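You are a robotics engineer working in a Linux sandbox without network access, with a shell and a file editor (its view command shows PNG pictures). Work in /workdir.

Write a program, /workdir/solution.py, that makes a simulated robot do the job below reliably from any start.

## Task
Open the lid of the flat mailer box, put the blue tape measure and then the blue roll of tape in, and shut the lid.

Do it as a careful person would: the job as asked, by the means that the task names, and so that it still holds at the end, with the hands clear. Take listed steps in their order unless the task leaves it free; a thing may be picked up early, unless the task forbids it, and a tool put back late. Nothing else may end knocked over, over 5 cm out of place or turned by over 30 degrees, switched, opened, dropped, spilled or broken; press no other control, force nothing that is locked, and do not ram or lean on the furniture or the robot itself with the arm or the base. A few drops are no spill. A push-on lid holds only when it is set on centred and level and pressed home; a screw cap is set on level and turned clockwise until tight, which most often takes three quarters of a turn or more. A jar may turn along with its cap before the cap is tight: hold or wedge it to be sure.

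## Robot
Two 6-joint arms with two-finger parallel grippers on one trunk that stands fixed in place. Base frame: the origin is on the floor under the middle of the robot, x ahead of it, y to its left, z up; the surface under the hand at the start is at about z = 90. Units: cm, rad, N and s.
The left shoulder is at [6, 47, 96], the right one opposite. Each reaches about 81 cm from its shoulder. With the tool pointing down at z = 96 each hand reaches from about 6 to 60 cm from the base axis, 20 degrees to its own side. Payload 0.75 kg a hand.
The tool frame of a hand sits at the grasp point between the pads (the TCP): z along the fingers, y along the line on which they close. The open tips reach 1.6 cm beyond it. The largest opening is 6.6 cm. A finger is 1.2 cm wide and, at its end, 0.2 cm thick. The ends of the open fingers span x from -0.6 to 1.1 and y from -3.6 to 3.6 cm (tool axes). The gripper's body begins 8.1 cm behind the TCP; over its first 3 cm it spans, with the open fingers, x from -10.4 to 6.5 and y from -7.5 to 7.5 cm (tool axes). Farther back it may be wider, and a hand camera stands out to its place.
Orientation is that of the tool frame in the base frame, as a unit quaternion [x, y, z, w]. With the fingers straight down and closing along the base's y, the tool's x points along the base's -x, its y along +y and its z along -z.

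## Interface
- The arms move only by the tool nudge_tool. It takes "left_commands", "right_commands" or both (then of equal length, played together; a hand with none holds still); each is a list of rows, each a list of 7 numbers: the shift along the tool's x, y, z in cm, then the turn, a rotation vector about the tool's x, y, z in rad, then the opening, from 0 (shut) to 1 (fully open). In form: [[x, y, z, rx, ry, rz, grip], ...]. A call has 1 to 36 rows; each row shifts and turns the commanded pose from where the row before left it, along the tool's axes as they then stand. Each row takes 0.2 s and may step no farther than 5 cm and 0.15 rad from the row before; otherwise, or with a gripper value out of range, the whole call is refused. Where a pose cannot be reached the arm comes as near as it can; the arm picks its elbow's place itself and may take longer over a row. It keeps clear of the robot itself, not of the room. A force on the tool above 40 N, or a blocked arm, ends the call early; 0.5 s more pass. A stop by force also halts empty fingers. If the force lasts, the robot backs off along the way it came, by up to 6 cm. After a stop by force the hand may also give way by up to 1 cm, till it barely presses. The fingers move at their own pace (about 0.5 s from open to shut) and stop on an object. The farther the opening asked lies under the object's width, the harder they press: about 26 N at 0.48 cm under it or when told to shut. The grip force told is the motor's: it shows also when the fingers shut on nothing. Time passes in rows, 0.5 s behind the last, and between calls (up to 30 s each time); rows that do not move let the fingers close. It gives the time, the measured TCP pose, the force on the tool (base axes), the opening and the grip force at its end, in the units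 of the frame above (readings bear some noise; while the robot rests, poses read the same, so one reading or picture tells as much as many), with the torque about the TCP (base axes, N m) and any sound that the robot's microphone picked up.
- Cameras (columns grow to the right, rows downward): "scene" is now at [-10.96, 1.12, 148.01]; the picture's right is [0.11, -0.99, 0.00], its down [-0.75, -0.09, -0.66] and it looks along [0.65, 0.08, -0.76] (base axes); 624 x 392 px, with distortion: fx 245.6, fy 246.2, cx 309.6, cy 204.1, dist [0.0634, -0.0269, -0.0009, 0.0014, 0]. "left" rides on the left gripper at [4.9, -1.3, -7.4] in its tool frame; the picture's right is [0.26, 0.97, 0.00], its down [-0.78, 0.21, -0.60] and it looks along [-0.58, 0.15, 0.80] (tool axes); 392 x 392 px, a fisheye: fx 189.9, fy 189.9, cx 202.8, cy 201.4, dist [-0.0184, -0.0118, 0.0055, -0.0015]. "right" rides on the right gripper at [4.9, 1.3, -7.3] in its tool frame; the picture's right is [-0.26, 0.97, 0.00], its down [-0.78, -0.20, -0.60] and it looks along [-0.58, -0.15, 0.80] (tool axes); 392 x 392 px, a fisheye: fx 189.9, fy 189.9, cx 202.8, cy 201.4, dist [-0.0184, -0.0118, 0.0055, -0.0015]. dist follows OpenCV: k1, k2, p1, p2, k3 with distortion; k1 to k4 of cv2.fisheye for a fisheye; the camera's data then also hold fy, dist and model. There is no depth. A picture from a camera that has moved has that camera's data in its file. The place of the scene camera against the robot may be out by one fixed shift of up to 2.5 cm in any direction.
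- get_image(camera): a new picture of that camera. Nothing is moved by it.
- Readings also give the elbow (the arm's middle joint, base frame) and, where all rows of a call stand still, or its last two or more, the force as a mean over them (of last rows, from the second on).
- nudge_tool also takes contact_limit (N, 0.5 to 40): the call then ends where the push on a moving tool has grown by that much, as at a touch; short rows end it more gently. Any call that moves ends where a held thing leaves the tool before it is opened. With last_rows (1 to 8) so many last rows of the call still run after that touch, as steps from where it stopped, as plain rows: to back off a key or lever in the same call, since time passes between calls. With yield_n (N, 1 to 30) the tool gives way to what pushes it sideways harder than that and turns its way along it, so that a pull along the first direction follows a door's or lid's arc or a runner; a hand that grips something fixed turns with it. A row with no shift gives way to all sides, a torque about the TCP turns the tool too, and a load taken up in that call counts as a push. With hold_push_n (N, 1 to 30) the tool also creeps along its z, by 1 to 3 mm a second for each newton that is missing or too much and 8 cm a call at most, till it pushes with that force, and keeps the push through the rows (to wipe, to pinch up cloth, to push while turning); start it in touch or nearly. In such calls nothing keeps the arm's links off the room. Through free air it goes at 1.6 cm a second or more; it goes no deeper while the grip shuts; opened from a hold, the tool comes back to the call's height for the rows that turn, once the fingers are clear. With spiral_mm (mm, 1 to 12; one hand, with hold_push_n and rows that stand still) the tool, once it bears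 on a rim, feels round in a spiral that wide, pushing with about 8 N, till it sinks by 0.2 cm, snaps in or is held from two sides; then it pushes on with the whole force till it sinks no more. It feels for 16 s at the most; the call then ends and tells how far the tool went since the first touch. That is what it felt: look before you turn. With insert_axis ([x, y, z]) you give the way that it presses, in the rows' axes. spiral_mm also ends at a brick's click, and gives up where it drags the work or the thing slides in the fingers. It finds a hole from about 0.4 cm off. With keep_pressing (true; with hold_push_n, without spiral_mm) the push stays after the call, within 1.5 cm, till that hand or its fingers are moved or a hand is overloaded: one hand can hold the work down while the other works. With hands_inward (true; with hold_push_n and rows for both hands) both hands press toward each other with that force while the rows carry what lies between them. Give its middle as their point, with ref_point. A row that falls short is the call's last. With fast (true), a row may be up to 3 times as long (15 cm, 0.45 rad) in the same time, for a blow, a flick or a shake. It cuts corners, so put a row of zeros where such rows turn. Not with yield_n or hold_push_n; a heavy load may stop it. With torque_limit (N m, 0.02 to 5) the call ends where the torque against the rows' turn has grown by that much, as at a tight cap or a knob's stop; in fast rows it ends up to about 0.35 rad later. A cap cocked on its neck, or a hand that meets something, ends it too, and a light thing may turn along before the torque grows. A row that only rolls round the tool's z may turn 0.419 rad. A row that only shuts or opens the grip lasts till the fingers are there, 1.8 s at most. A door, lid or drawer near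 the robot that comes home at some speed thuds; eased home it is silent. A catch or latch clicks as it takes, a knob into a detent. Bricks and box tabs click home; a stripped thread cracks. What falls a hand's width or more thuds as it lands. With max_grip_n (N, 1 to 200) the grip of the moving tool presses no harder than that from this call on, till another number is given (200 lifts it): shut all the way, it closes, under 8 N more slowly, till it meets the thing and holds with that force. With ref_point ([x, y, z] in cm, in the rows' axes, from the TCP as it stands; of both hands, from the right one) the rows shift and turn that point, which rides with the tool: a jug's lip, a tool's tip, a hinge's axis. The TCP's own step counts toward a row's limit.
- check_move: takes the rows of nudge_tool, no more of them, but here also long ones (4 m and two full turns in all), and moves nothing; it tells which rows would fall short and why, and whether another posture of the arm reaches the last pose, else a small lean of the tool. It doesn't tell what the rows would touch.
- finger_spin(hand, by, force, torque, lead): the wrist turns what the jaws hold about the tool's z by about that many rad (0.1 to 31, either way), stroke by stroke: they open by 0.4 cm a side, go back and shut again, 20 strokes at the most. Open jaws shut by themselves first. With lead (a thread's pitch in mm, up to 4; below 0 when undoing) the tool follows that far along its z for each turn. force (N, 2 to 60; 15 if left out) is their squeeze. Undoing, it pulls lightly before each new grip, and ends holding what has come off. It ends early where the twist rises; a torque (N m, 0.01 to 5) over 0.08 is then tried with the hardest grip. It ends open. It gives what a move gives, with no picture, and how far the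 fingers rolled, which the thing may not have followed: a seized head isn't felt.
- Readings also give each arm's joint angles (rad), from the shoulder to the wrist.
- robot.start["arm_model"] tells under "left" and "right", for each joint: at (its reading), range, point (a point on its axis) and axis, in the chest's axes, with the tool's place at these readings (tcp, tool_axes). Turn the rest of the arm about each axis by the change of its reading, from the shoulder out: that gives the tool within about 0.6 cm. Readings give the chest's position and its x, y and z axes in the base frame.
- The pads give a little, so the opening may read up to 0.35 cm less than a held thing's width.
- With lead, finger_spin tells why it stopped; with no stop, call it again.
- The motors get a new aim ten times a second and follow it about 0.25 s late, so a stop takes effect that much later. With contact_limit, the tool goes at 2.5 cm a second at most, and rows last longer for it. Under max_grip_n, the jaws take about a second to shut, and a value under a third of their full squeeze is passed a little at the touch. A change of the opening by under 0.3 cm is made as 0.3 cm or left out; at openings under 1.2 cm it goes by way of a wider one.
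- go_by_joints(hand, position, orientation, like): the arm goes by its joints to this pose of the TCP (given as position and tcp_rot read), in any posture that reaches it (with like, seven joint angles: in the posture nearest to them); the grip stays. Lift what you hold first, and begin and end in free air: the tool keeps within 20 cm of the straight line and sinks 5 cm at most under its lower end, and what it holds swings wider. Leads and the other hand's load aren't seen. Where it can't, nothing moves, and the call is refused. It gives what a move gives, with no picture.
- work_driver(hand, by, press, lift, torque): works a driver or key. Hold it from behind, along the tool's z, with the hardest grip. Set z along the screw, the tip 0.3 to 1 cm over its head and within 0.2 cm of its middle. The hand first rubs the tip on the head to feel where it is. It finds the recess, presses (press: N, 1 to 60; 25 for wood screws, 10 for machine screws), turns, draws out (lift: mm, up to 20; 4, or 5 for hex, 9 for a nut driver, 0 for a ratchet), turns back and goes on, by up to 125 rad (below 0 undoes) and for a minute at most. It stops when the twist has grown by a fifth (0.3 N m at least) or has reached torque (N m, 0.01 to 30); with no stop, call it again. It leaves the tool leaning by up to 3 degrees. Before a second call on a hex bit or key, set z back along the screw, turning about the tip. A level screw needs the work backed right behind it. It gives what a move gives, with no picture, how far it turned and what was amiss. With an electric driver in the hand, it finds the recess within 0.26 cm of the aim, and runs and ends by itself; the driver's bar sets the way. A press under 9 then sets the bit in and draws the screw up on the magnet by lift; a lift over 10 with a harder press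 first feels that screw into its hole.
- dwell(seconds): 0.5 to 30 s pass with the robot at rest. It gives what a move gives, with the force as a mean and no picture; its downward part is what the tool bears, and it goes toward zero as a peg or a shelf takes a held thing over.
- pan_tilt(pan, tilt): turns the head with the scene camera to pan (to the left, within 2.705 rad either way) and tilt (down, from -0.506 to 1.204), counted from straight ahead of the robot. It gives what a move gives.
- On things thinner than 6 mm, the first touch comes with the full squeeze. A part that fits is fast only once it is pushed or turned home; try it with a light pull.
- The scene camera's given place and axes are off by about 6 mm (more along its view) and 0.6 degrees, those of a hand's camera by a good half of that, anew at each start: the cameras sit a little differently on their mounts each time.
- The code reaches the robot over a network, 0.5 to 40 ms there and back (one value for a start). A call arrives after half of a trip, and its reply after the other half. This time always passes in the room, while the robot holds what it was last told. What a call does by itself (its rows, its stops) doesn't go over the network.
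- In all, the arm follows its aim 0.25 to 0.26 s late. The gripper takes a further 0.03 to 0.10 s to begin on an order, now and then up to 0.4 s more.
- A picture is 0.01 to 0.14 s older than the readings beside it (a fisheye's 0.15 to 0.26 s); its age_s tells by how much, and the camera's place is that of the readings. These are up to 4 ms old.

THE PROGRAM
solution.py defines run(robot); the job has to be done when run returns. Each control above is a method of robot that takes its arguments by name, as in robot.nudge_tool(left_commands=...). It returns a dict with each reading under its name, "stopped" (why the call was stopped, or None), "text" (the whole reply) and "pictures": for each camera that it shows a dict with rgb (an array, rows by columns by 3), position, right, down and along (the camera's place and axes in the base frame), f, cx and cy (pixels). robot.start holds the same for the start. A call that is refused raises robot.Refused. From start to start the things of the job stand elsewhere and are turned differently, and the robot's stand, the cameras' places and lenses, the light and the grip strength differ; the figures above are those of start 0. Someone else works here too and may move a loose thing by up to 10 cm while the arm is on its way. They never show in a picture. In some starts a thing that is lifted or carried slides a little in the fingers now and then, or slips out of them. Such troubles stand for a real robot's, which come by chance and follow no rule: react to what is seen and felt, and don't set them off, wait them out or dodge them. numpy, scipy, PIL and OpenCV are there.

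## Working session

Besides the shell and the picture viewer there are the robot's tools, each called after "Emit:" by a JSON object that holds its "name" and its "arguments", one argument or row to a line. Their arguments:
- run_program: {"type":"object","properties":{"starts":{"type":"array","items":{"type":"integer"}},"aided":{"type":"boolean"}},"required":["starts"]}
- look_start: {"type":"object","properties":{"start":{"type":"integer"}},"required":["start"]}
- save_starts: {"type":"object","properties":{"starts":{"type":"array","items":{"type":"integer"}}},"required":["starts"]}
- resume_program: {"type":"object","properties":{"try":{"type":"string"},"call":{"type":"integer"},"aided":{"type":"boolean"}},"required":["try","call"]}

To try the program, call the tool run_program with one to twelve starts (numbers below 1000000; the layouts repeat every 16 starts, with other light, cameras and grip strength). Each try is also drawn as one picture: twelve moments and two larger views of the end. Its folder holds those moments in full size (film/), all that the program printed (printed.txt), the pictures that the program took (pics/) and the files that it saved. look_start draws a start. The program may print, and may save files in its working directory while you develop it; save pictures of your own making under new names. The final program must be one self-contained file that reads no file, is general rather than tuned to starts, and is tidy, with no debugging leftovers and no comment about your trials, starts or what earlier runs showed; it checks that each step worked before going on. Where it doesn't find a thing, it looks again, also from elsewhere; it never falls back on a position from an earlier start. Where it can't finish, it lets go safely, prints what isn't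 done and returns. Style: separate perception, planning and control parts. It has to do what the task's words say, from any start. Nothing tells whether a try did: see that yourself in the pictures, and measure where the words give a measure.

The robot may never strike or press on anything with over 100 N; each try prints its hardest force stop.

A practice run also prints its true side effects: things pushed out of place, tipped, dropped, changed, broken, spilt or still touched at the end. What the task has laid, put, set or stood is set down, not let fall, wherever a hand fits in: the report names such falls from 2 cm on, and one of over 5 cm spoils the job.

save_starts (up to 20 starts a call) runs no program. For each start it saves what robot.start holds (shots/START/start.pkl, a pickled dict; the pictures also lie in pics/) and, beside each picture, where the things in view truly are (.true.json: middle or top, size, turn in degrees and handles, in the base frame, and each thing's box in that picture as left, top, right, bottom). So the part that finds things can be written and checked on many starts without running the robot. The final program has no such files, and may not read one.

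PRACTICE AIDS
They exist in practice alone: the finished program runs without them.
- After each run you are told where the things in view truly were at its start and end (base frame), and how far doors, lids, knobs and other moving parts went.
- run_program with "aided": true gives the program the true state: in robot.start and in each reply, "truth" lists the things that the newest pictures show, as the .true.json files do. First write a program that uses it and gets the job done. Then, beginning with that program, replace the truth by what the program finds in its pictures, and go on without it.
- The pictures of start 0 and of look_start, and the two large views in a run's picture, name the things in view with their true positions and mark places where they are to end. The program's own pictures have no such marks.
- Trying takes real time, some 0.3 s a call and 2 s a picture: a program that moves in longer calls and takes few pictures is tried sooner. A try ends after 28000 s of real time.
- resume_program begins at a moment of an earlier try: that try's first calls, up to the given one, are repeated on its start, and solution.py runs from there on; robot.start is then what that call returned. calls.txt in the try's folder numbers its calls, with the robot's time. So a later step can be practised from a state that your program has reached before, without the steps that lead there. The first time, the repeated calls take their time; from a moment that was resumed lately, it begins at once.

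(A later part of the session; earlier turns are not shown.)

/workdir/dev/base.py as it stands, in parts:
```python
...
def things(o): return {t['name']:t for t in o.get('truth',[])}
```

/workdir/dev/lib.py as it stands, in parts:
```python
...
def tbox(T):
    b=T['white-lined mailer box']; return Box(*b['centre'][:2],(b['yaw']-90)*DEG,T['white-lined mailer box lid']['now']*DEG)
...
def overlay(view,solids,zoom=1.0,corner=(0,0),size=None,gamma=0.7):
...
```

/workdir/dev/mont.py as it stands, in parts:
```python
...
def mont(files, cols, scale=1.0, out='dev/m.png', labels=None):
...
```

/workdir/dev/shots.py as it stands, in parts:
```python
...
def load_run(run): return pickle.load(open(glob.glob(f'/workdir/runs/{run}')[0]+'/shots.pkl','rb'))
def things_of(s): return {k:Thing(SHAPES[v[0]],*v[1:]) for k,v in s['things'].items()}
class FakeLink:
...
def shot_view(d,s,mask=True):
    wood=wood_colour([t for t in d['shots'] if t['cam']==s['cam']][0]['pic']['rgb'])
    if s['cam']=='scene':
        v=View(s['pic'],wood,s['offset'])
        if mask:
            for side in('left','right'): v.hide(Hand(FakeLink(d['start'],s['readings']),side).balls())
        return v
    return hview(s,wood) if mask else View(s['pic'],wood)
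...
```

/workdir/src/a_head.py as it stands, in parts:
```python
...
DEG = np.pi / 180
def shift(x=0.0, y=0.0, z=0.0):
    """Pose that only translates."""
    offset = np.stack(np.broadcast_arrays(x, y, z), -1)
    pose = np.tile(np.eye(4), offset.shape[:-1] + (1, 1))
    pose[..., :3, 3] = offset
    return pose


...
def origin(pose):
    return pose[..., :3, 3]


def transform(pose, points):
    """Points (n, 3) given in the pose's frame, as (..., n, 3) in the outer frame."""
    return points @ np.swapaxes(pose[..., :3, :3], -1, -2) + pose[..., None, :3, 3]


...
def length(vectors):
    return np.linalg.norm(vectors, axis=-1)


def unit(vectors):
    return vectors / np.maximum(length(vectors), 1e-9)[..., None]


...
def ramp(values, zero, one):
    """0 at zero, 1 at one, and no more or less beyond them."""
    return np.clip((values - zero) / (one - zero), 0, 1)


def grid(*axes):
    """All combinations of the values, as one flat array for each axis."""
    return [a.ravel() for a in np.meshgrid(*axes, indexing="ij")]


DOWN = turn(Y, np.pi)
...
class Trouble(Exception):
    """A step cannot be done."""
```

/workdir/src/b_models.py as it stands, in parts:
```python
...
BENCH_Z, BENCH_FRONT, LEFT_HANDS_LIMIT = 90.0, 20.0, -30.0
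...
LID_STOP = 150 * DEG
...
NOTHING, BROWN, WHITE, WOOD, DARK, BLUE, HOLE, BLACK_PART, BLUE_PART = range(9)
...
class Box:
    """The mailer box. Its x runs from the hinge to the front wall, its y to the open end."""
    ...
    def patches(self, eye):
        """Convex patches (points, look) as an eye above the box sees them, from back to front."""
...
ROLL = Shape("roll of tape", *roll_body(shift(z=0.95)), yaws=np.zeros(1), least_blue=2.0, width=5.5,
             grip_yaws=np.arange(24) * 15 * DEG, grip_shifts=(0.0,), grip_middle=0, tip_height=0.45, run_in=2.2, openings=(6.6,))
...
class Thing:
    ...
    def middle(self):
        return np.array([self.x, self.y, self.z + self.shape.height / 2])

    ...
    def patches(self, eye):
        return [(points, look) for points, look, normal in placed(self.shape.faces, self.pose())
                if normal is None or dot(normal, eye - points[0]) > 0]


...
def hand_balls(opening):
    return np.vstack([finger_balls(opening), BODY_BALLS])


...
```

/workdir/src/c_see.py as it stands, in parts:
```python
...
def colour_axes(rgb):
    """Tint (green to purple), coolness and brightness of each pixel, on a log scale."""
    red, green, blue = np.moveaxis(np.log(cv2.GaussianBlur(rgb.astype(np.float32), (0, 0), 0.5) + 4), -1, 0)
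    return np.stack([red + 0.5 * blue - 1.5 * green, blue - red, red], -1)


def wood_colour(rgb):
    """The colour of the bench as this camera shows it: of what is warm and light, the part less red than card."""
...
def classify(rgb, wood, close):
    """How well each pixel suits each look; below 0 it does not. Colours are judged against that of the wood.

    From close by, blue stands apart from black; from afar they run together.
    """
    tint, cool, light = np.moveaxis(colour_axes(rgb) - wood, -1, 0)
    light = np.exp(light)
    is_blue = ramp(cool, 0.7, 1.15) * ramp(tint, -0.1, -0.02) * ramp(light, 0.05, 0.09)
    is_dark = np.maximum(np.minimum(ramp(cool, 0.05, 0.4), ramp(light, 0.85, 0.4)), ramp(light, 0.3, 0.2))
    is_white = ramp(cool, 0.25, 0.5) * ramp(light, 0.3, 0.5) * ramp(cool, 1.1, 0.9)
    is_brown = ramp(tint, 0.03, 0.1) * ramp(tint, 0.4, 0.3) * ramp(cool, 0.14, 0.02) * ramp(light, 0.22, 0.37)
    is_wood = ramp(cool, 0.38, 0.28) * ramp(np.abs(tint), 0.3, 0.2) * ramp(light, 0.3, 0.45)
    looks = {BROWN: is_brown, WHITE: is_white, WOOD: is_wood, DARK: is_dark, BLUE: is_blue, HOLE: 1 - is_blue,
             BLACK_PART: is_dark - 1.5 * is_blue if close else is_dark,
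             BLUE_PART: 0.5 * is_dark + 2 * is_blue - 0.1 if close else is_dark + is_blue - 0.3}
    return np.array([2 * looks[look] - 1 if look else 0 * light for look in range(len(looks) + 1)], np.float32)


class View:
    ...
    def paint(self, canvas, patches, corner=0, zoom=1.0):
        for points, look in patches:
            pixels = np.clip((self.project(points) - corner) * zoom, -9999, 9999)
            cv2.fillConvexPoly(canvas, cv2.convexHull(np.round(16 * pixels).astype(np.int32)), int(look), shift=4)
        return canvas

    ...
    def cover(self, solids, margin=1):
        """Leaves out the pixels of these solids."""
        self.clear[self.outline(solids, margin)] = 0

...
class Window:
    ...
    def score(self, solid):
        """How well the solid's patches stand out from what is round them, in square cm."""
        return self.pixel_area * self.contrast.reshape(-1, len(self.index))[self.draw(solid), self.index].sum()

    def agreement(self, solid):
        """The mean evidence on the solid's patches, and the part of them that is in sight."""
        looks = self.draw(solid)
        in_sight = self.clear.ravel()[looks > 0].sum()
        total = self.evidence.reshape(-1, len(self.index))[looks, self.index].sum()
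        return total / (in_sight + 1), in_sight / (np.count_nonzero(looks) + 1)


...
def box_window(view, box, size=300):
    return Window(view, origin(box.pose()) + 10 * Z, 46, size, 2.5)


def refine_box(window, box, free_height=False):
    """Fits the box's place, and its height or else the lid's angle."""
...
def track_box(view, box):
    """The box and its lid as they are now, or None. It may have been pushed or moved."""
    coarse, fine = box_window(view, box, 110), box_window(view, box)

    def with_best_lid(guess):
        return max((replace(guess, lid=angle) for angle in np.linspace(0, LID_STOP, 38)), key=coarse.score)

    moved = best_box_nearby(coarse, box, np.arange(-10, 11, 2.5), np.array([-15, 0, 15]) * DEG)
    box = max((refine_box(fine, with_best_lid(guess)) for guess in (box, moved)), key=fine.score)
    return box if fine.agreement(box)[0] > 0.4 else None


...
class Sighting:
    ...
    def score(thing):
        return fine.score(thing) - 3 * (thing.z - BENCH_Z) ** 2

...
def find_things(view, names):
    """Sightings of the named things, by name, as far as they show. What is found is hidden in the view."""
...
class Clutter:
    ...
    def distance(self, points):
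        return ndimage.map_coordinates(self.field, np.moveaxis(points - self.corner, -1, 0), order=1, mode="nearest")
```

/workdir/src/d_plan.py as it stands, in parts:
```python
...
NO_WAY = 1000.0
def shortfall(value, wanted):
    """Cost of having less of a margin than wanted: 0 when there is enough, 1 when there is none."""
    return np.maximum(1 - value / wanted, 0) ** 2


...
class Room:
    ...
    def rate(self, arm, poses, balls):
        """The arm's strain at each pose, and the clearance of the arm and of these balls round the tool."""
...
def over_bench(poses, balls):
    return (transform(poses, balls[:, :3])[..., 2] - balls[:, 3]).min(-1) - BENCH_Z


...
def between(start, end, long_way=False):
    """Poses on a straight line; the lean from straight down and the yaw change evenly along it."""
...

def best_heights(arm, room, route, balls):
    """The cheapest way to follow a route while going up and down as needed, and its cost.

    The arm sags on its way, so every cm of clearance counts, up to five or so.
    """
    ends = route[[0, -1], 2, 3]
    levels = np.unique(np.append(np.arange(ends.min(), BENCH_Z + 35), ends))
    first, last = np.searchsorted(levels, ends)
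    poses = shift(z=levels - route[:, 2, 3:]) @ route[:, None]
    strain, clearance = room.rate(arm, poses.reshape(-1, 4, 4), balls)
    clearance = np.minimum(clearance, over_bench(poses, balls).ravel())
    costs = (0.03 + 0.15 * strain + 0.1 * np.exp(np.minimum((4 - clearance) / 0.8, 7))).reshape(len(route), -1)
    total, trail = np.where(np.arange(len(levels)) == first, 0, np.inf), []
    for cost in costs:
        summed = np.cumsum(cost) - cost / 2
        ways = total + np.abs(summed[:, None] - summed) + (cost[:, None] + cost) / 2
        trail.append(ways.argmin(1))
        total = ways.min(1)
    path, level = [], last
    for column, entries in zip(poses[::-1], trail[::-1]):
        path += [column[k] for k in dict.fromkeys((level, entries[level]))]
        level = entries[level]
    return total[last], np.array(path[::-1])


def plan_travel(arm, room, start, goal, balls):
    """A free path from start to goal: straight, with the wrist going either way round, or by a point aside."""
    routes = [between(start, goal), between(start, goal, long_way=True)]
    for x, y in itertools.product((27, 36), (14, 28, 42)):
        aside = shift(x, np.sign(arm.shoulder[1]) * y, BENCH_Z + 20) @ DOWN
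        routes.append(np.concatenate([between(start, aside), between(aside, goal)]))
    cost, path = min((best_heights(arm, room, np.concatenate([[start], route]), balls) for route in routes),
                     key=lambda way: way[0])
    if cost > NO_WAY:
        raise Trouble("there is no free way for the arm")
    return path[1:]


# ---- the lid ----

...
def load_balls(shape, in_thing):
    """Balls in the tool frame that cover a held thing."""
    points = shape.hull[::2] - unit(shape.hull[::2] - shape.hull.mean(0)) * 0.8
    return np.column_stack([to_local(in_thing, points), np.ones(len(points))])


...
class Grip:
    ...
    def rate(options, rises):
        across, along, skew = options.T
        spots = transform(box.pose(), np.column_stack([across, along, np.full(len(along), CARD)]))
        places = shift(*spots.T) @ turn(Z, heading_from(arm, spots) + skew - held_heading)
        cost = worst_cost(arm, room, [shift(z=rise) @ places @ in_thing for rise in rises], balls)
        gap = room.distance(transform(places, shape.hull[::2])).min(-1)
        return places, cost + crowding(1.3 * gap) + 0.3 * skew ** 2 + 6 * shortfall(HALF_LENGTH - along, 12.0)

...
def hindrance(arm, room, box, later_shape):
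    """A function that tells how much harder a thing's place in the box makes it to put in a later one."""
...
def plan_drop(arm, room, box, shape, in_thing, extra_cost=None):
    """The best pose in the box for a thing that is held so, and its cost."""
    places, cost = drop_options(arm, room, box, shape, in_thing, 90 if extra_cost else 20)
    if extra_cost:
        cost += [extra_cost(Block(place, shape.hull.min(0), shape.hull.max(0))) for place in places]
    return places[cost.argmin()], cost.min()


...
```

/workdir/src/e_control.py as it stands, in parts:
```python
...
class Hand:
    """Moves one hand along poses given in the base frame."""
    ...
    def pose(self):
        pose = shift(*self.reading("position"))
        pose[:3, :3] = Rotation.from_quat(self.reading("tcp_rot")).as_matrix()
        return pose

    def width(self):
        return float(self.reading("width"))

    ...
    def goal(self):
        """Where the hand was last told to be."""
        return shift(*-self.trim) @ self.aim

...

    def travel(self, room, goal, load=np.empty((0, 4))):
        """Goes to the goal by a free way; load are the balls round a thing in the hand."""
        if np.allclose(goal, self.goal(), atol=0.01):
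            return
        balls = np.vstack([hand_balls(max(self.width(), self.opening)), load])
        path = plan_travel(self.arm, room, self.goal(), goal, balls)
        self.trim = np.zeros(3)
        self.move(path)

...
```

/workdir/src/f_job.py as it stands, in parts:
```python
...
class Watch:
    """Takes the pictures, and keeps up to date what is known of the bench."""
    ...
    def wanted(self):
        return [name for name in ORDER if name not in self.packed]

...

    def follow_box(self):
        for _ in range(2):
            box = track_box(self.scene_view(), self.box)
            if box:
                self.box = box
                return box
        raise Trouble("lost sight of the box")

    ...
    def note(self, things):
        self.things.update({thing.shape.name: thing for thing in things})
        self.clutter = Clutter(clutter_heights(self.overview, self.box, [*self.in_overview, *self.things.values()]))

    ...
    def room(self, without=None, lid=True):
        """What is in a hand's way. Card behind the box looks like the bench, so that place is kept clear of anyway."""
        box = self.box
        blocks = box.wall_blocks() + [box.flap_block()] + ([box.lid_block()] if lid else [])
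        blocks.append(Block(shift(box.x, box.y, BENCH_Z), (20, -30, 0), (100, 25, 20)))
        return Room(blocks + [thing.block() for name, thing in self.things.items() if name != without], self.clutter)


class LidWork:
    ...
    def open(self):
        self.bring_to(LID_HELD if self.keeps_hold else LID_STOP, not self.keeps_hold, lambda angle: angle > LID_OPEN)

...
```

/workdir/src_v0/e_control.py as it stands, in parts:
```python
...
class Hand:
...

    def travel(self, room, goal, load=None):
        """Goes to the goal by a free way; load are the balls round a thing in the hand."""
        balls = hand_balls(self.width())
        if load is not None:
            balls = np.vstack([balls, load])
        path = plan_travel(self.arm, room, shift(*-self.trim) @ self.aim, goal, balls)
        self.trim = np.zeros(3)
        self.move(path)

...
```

View /workdir/dev/m0.png

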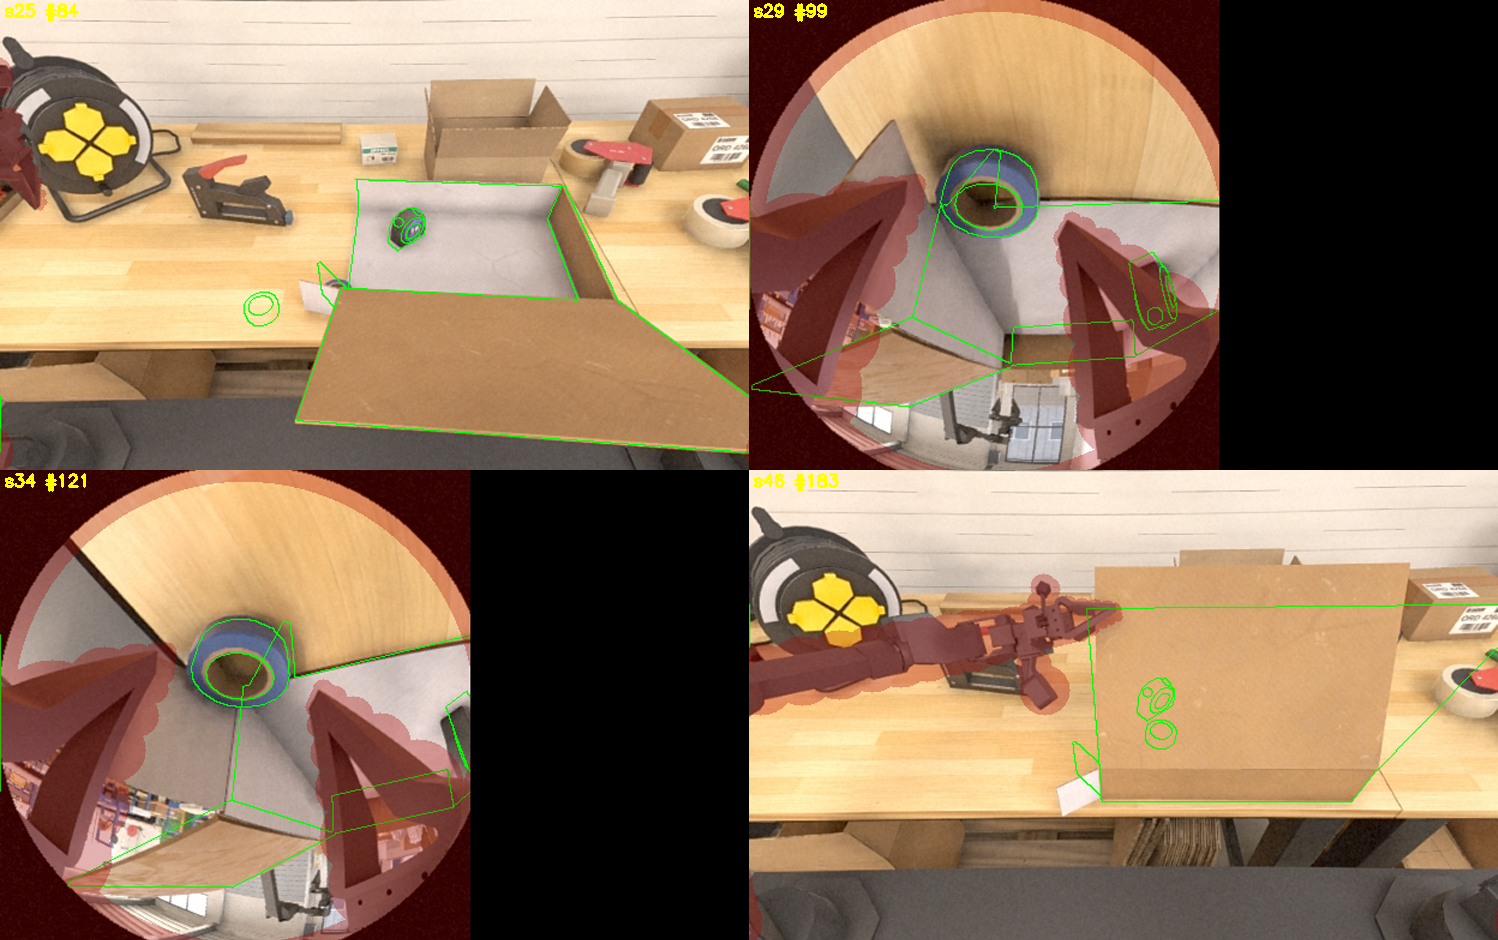

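```bash
cd /workdir/dev; cat > t_trk.py <<'E'
from shots import *
d=load_run(sys.argv[1])
for i in map(int,sys.argv[2:]):
    s=d['shots'][i]; v=shot_view(d,s); box=Box(**s['box'])
    coarse, fine = box_window(v, box, 110), box_window(v, box)
    sc=[(round(a/DEG),round(coarse.score(replace(box,lid=a))),round(float(fine.agreement(replace(box,lid=a))[0]),2)) for a in np.linspace(0,LID_STOP,38)]
    print(sc); b=refine_box(fine,replace(box,lid=48*DEG)); print(b,fine.score(b),fine.agreement(b)); print(track_box(v,box))
    ims=[np.clip((v.evidence[k]+1)*127,0,255).astype(np.uint8) for k in (BROWN,WHITE,WOOD,DARK)]
    mont([cv2.cvtColor(m,cv2.COLOR_GRAY2BGR) for m in ims],2,1,'/workdir/dev/m0.png',['brown','white','wood','dark'])
E
python t_trk.py 019_start89 46
```

```text
[(0, 178, 0.35), (4, 187, 0.36), (8, 195, 0.36), (12, 207, 0.36), (16, 214, 0.36), (20, 221, 0.37), (24, 231, 0.37), (28, 244, 0.38), (32, 261, 0.38), (36, 277, 0.38), (41, 298, 0.39), (45, 325, 0.39), (49, 352, 0.39), (53, 380, 0.39), (57, 363, 0.38), (61, 343, 0.37), (65, 336, 0.35), (69, 333, 0.34), (73, 344, 0.34), (77, 350, 0.33), (81, 321, 0.31), (85, 277, 0.28), (89, 215, 0.25), (93, 197, 0.22), (97, 154, 0.18), (101, 125, 0.15), (105, 79, 0.11), (109, 76, 0.05), (114, 48, -0.04), (118, 16, -0.13), (122, -25, -0.26), (126, -52, -0.39), (130, -95, -0.47), (134, -199, -0.54), (138, -221, -0.54), (142, -230, -0.55), (146, -324, -0.6), (150, -393, -0.65)]
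Box(x=np.float64(41.030220061160286), y=np.float64(-16.841349576849016), heading=np.float64(-0.00807501337796334), lid=np.float64(0.9353888818363554), z=np.float64(90.0)) 417.66196512499994 (np.float32(0.3941755), np.float64(0.9916401851529398))
None
```

View /workdir/dev/m0.png

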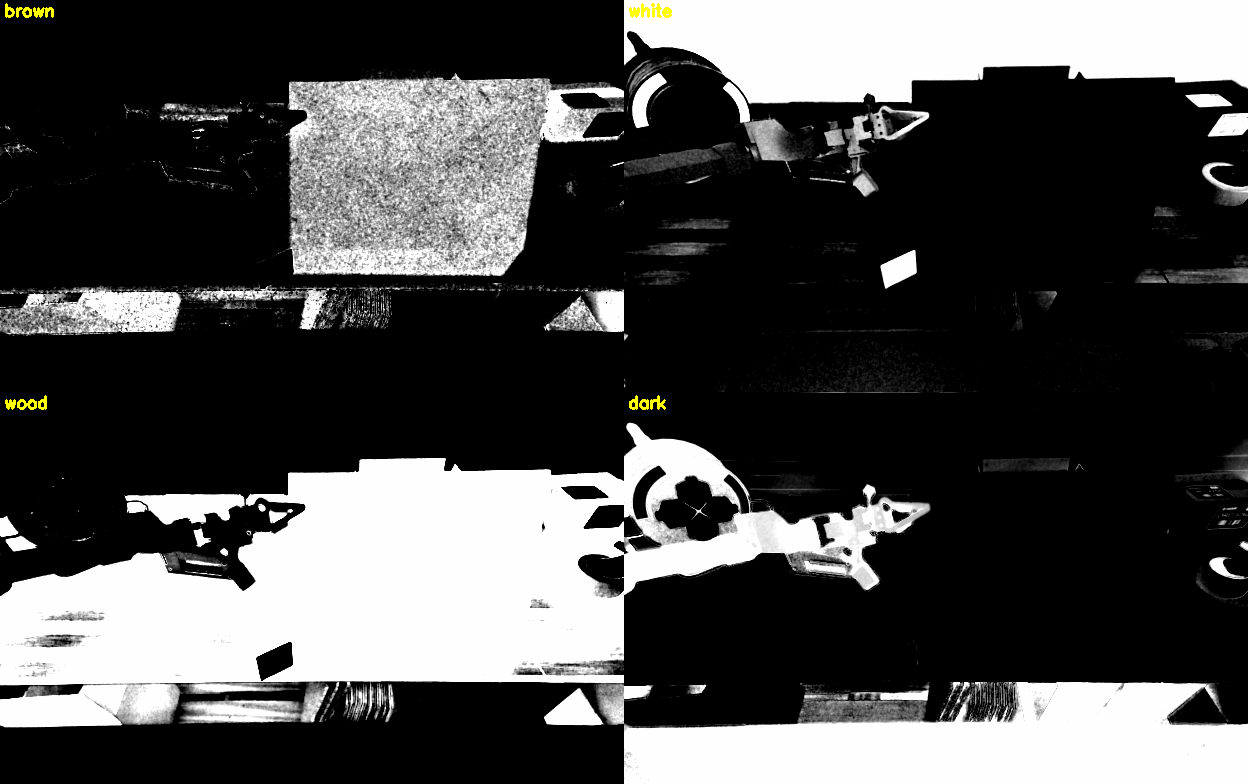

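```bash
cd /workdir/dev; cat > t_brown.py <<'E'
from shots import *
rows=[]
for f in sorted(glob.glob('/workdir/runs/01[01689]_*/shots.pkl')):
    run=f.split('/')[-2]; d=load_run(run)
    wood=wood_colour(d['shots'][0]['pic']['rgb']); ag=[];tl=[];cl=[]
    for s in d['shots']:
        if s['cam']!='scene' or s['tag']!='follow_box' or not s['box']: continue
        v=shot_view(d,s); tb=tbox(s['truth']); b=replace(Box(**s['box']),lid=tb.lid)
        w=box_window(v,b); ag.append(w.agreement(b)[0])
        m=(v.paint(np.zeros_like(v.clear),b.patches(v.eye))==BROWN)&(v.clear>0); m=ndimage.binary_erosion(m,iterations=4)
        c=np.median((colour_axes(s['pic']['rgb'])-wood)[m],0); tl.append(c[0]); cl.append(c[1])
    print(run,'wood',wood,'agree %.2f..%.2f'%(min(ag),max(ag)),'tint %.3f..%.3f'%(min(tl),max(tl)),'cool %.2f..%.2f'%(min(cl),max(cl)))
E
python t_brown.py
```

```text
010_start4 wood [ 0.05 -0.77  5.33] agree 0.66..0.94 tint 0.116..0.129 cool -0.22..-0.13
010_start5 wood [ 0.02 -0.77  5.37] agree 0.77..0.96 tint 0.101..0.137 cool -0.21..-0.06
010_start6 wood [ 0.02 -0.67  5.32] agree 0.73..0.97 tint 0.113..0.135 cool -0.21..-0.12
010_start7 wood [ 0.03 -0.69  5.38] agree 0.73..0.89 tint 0.103..0.127 cool -0.25..-0.11
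011_start10 wood [ 0.08 -0.81  5.41] agree 0.47..0.94 tint 0.082..0.128 cool -0.16..-0.06
011_start11 wood [ 0.06 -0.69  5.3 ] agree 0.73..0.96 tint 0.113..0.123 cool -0.21..-0.11
011_start13 wood [-0.   -0.72  5.37] agree 0.70..0.96 tint 0.096..0.134 cool -0.16..-0.10
011_start14 wood [ 0.03 -0.79  5.24] agree 0.48..0.96 tint 0.099..0.126 cool -0.17..-0.09
011_start15 wood [-0.   -0.73  5.3 ] agree 0.61..0.94 tint 0.089..0.131 cool -0.17..-0.08
011_start9 wood [ 0.03 -0.72  5.39] agree 0.72..0.98 tint 0.112..0.126 cool -0.17..-0.10
016_start36 wood [ 0.05 -0.75  5.33] agree 0.75..0.96 tint 0.111..0.127 cool -0.23..-0.10
016_start37 wood [ 0.1  -0.85  5.4 ] agree 0.70..0.95 tint 0.098..0.124 cool -0.18..-0.04
016_start46 wood [-0.   -0.67  5.39] agree 0.45..0.94 tint 0.093..0.127 cool -0.21..-0.11
016_start48 wood [ 0.02 -0.62  5.36] agree 0.76..0.94 tint 0.109..0.131 cool -0.20..-0.12
016_start61 wood [ 0.01 -0.69  5.32] agree 0.41..0.97 tint 0.110..0.129 cool -0.18..-0.08
018_start64 wood [ 0.01 -0.69  5.25] agree 0.80..0.97 tint 0.116..0.138 cool -0.20..-0.13
018_start65 wood [ 0.02 -0.61  5.33] agree 0.82..0.96 tint 0.111..0.124 cool -0.21..-0.12
018_start66 wood [ 0.04 -0.71  5.35] agree 0.68..0.93 tint 0.095..0.131 cool -0.15..-0.04
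018_start67 wood [ 0.04 -0.78  5.37] agree 0.75..0.93 tint 0.113..0.133 cool -0.23..-0.11
018_start72 wood [ 0.04 -0.7   5.33] agree 0.70..0.97 tint 0.116..0.149 cool -0.23..-0.13
018_start76 wood [-0.02 -0.62  5.44] agree 0.44..0.98 tint 0.106..0.162 cool -0.25..-0.12
018_start78 wood [ 0.01 -0.64  5.31] agree 0.41..0.94 tint 0.097..0.122 cool -0.18..-0.08
018_start79 wood [ 0.03 -0.69  5.44] agree 0.57..0.95 tint 0.086..0.115 cool -0.17..-0.08
019_start65 wood [ 0.02 -0.61  5.33] agree 0.74..0.96 tint 0.111..0.129 cool -0.21..-0.10
019_start81 wood [ 0.01 -0.58  5.31] agree 0.73..0.94 tint 0.097..0.122 cool -0.20..-0.12
019_start84 wood [ 0.01 -0.67  5.38] agree 0.64..0.94 tint 0.111..0.124 cool -0.20..-0.14
019_start85 wood [ 0.04 -0.68  5.38] agree 0.71..0.93 tint 0.098..0.125 cool -0.20..-0.09
019_start86 wood [ 0.05 -0.63  5.43] agree 0.73..0.88 tint 0.091..0.130 cool -0.20..-0.10
019_start87 wood [ 0.07 -0.78  5.37] agree 0.74..0.96 tint 0.114..0.131 cool -0.20..-0.11
019_start89 wood [ 0.03 -0.8   5.43] agree 0.38..0.92 tint 0.079..0.117 cool -0.15..-0.06
019_start90 wood [ 0.07 -0.78  5.43] agree 0.52..0.90 tint 0.086..0.121 cool -0.15..-0.09
```

```bash
cd /workdir/dev; cat > t_brown2.py <<'E'
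from shots import *
ims=[];lab=[]
for f in sorted(glob.glob('/workdir/runs/01[01689]_*/shots.pkl')):
    run=f.split('/')[-2]; d=load_run(run); worst=None
    for i,s in enumerate(d['shots']):
        if s['cam']!='scene' or s['tag']!='follow_box' or not s['box']: continue
        v=shot_view(d,s); tb=tbox(s['truth']); b=replace(Box(**s['box']),lid=tb.lid)
        a=box_window(v,b).agreement(b)[0]
        if worst is None or a<worst[0]: worst=(a,i,v,b)
    a,i,v,b=worst
    if a<0.6:
        looks=v.paint(np.zeros_like(v.clear),b.patches(v.eye))
        ev=np.take_along_axis(v.evidence,looks[None].astype(int),0)[0]
        ims+= [overlay(v,[b],gamma=1),cv2.cvtColor(np.clip((ev+1)*127,0,255).astype(np.uint8),cv2.COLOR_GRAY2BGR)]; lab+=[f'{run} s{i} lid {b.lid/DEG:.0f}','%.2f'%a]
mont(ims,4,0.7,'/workdir/dev/m0.png',lab)
E
python t_brown2.py
```

```text
(no output)
```

View /workdir/dev/m0.png

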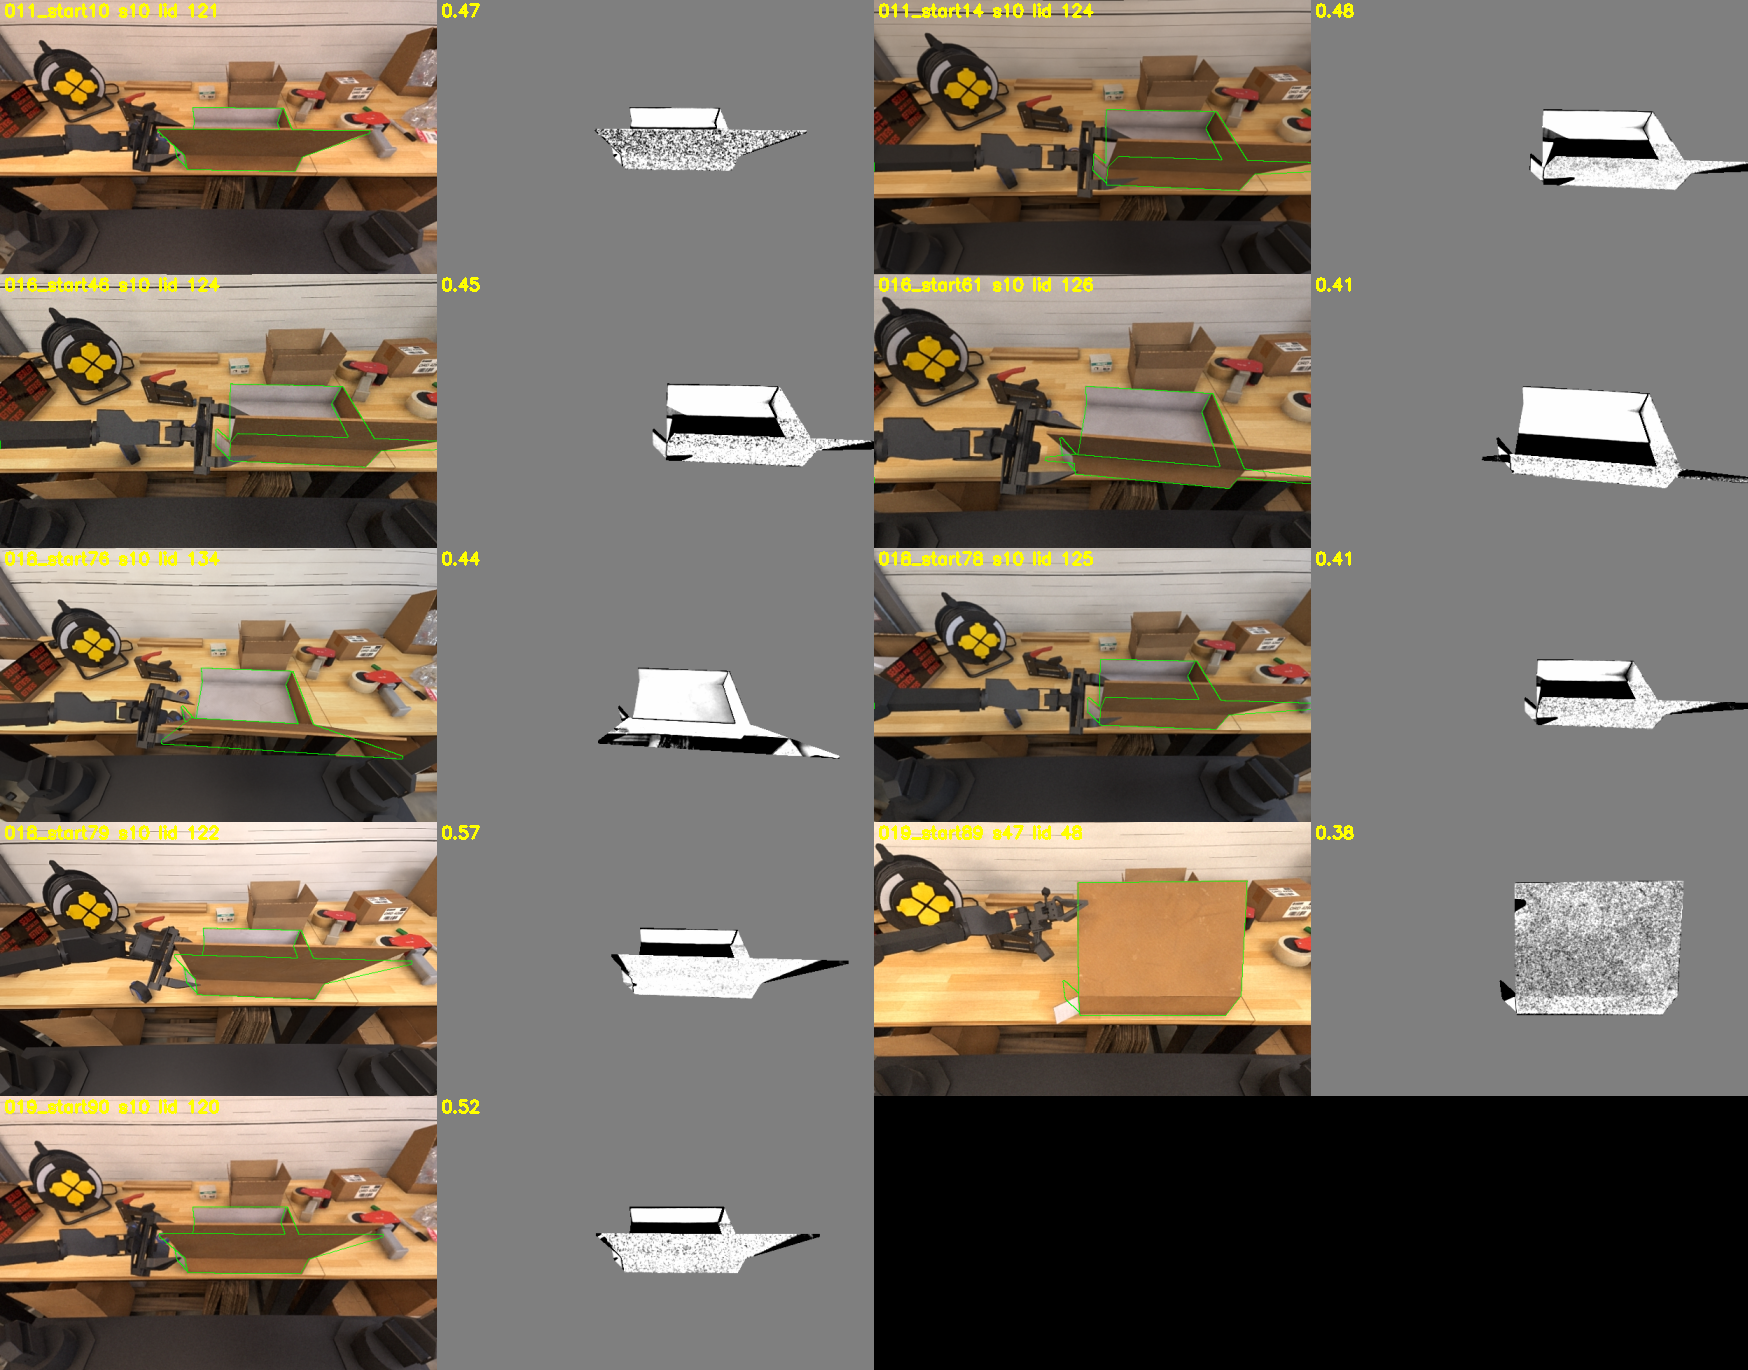

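```bash
cd /workdir; cp -r src src_v1; python - <<'E'
p='src/d_plan.py'; s=open(p).read()
old=s[s.index('def best_heights('):s.index('    total, trail = np.where(np.arange(len(levels))')]
new='''def bowed(route, by):
    """The route, bent sideways by that much in its middle."""
    sideways = unit(np.cross(Z, origin(route[-1]) - origin(route[0])))
    return shift(*np.outer(sideways, by * np.sin(np.linspace(0, np.pi, len(route))))) @ route


def best_heights(arm, room, route, balls, height_cost):
    """The cheapest way to follow a route while going up and down as needed, and its cost.

    The arm sags on its way, so every cm of clearance counts, up to five or so.
    """
    ends = route[[0, -1], 2, 3]
    levels = np.unique(np.append(np.arange(ends.min(), BENCH_Z + 35), ends))
    first, last = np.searchsorted(levels, ends)
    poses = shift(z=levels - route[:, 2, 3:]) @ route[:, None]
    strain, clearance = room.rate(arm, poses.reshape(-1, 4, 4), balls)
    clearance = np.minimum(clearance, over_bench(poses, balls).ravel())
    costs = (0.03 + 0.15 * strain + 0.1 * np.exp(np.minimum((4 - clearance) / 0.8, 7))).reshape(len(route), -1)
    costs += height_cost * (levels - levels[0])
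'''
s=s.replace(old,new)
old=s[s.index('def plan_travel('):s.index('# ---- the lid ----')]
new='''def plan_travel(arm, room, start, goal, balls, load=None):
    """A free path from start to goal: straight, with the wrist going either way round, or by a point aside.

    A load (balls in the tool frame) is carried low, and where there is a choice not above other things.
    """
    routes = [[start, *between(start, goal, long_way)] for long_way in (False, True)]
    for x, y in itertools.product((27, 36), (14, 28, 42)):
        aside = shift(x, np.sign(arm.shoulder[1]) * y, BENCH_Z + 20) @ DOWN
        routes.append([start, *between(start, aside), *between(aside, goal)])
    if load is not None:
        routes += [bowed(routes[0], by) for by in (-12, -8, -4, 4, 8, 12)]

    def rated(route):
        if load is None:
            return best_heights(arm, room, route, balls, 0)
        cost, path = best_heights(arm, room, route, np.vstack([balls, load]), 0.04)
        shadow = transform(route, load[:, :3]) * (1, 1, 0) + (BENCH_Z + 2) * Z
        return cost + shortfall(room.distance(shadow).min(-1), 7.0).sum() + 0.1 * length(np.diff(origin(route), axis=0)).sum(), path

    cost, path = min((rated(np.array(route)) for route in routes), key=lambda way: way[0])
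    if cost > NO_WAY:
        raise Trouble("there is no free way for the arm")
    return path[1:]


'''
s=s.replace(old,new); open(p,'w').write(s)
p='src/e_control.py'; s=open(p).read()
s=s.replace('''    def travel(self, room, goal, load=np.empty((0, 4))):''','''    def travel(self, room, goal, load=None):''')
s=s.replace('''        balls = np.vstack([hand_balls(max(self.width(), self.opening)), load])
        path = plan_travel(self.arm, room, self.goal(), goal, balls)
''','''        path = plan_travel(self.arm, room, self.goal(), goal, hand_balls(max(self.width(), self.opening)), load)
''')
open(p,'w').write(s)
p='src/c_see.py'; s=open(p).read()
s=s.replace('is_brown = ramp(tint, 0.03, 0.1)','is_brown = ramp(tint, 0.03, 0.085)')
s=s.replace('return box if fine.agreement(box)[0] > 0.4 else None','return box if fine.agreement(box)[0] > 0.25 else None')
open(p,'w').write(s)
E
cd dev; cat > t_carry.py <<'E'
from shots import *
import time
def state(d,i):
    s=d['shots'][i]; link=FakeLink(d['start'],s['readings']); hands=[Hand(link,k) for k in('left','right')]
    w=Watch(link,hands); w.box=Box(**s['box']); w.things=things_of(s); w.packed=s['packed']
    j=max(k for k in range(i) if d['shots'][k]['tag']=='survey'); w.overview=shot_view(d,d['shots'][j])
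    w.overview.cover([w.things[n] for n in w.packed],margin=5)
    w.in_overview=[x.thing for x in find_things(w.overview,w.wanted()).values()]; w.note([])
    return w,hands[0]
ims=[];lab=[]
for run in sys.argv[1:]:
    d=load_run(run)
    for i,s in enumerate(d['shots']):
        if s['tag']=='follow_box' and 2<s['readings']['left_width']<6.2 and s['readings']['left_grasp_force']>8:
            w,h=state(d,i); name=w.wanted()[0]; t=w.things[name]; in_thing=np.linalg.inv(t.pose())@h.pose(); room=w.room(without=name)
            place,_=plan_drop(h.arm,room,w.box,t.shape,in_thing,hindrance(h.arm,room,w.box,ROLL) if name!=ROLL.name else None)
            load=load_balls(t.shape,in_thing); t0=time.time()
            start=shift(z=2.5)@h.pose(); goal=shift(z=3)@place@in_thing
            path=plan_travel(h.arm,room,start,goal,hand_balls(h.width()),load); dt=time.time()-t0
            old=plan_travel(h.arm,room,start,goal,np.vstack([hand_balls(h.width()),load]))
            k=5; im=np.full((50*k,70*k,3),255,np.uint8); px=lambda p:tuple(int(v) for v in((50-p[1])*k,(65-p[0])*k))
            xs,ys=grid(np.arange(15,65,.5),np.arange(-20,50,.5)); P=np.column_stack([xs,ys,np.full(len(xs),92.)])
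            for p in P[room.distance(P)<0.4]: cv2.circle(im,px(p),1,(120,120,120),-1)
            for pa,r in((old,1),(path,3)):
                for p in origin(pa@np.linalg.inv(in_thing)):
                    z=p[2]-90; cv2.circle(im,px(p),r,(0,160,0) if z<5 else (0,160,255) if z<9 else (0,0,255),-1)
            allb=np.vstack([hand_balls(h.width()),load])
            cl=[room.rate(h.arm,pa[3:-3],allb)[1].min() for pa in(old,path)]; zs=[origin(pa@np.linalg.inv(in_thing))[:,2]-90 for pa in(old,path)]
            print(run,name,'t %.1f'%dt,'clear',np.array(cl),'z max %.1f %.1f'%(zs[0].max(),zs[1].max()),'mean %.1f %.1f'%(zs[0].mean(),zs[1].mean()))
            ims.append(cv2.copyMakeBorder(im,1,1,1,1,cv2.BORDER_CONSTANT)); lab.append(run[4:]+name[:4])
mont(ims,5,1,'/workdir/dev/m0.png',lab)
E
python t_carry.py 019_start65 019_start84 019_start85 019_start86 019_start87 019_start89 019_start90 018_start66 018_start67 018_start76 018_start78 018_start79
```

```text
019_start65 tape measure t 0.8 clear [5.39 4.26] z max 14.0 5.0 mean 12.1 4.9
019_start65 roll of tape t 0.9 clear [4.43 3.07] z max 13.6 10.6 mean 11.8 7.7
019_start84 tape measure t 0.7 clear [4.57 3.49] z max 14.7 12.7 mean 14.0 9.0
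019_start84 roll of tape t 0.9 clear [5.91 3.09] z max 15.7 12.7 mean 13.8 10.4
019_start85 tape measure t 0.6 clear [4.26 3.42] z max 10.5 5.5 mean 8.7 5.4
019_start85 roll of tape t 0.8 clear [5.16 4.82] z max 14.4 5.4 mean 11.5 5.3
019_start86 tape measure t 0.8 clear [4.21 2.99] z max 17.0 12.5 mean 12.6 8.2
019_start86 roll of tape t 0.7 clear [4.09 3.68] z max 16.3 13.3 mean 14.2 11.3
019_start87 tape measure t 1.2 clear [4.96 3.16] z max 15.4 12.4 mean 13.8 8.4
019_start87 roll of tape t 0.9 clear [4.84 3.57] z max 16.1 13.1 mean 14.0 9.8
019_start89 tape measure t 1.1 clear [5.23 4.14] z max 11.5 6.3 mean 9.8 5.5
019_start89 roll of tape t 1.0 clear [3.93 3.01] z max 15.2 5.2 mean 12.7 5.0
019_start89 roll of tape t 1.2 clear [2.2  1.69] z max 15.5 7.3 mean 12.2 6.0
019_start90 tape measure t 0.8 clear [4.97 3.5 ] z max 14.2 7.1 mean 10.4 5.9
019_start90 roll of tape t 0.7 clear [3.7  3.48] z max 12.1 5.1 mean 9.5 4.9
018_start66 tape measure t 0.7 clear [4.51 4.08] z max 14.7 6.0 mean 11.4 5.5
018_start66 tape measure t 0.7 clear [4.55 5.66] z max 12.1 5.1 mean 9.5 5.0
018_start66 roll of tape t 0.9 clear [5.88 4.42] z max 8.7 5.6 mean 8.1 5.3
018_start67 tape measure t 0.8 clear [4.97 3.05] z max 16.1 12.3 mean 12.7 7.4
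018_start67 roll of tape t 1.0 clear [5.1  3.39] z max 15.9 12.9 mean 14.6 8.7
018_start76 tape measure t 0.7 clear [2.63 2.73] z max 15.7 5.8 mean 12.7 4.8
018_start76 roll of tape t 0.7 clear [5.83 6.21] z max 6.9 4.9 mean 6.6 4.8
018_start78 tape measure t 0.8 clear [3.84 3.51] z max 16.6 6.9 mean 14.8 6.1
018_start78 roll of tape t 0.8 clear [3.47 3.04] z max 9.5 5.2 mean 8.4 4.6
018_start79 tape measure t 0.8 clear [4.87 3.36] z max 15.9 4.9 mean 13.9 4.9
018_start79 roll of tape t 0.8 clear [4.89 3.25] z max 13.4 7.1 mean 11.1 6.0
```

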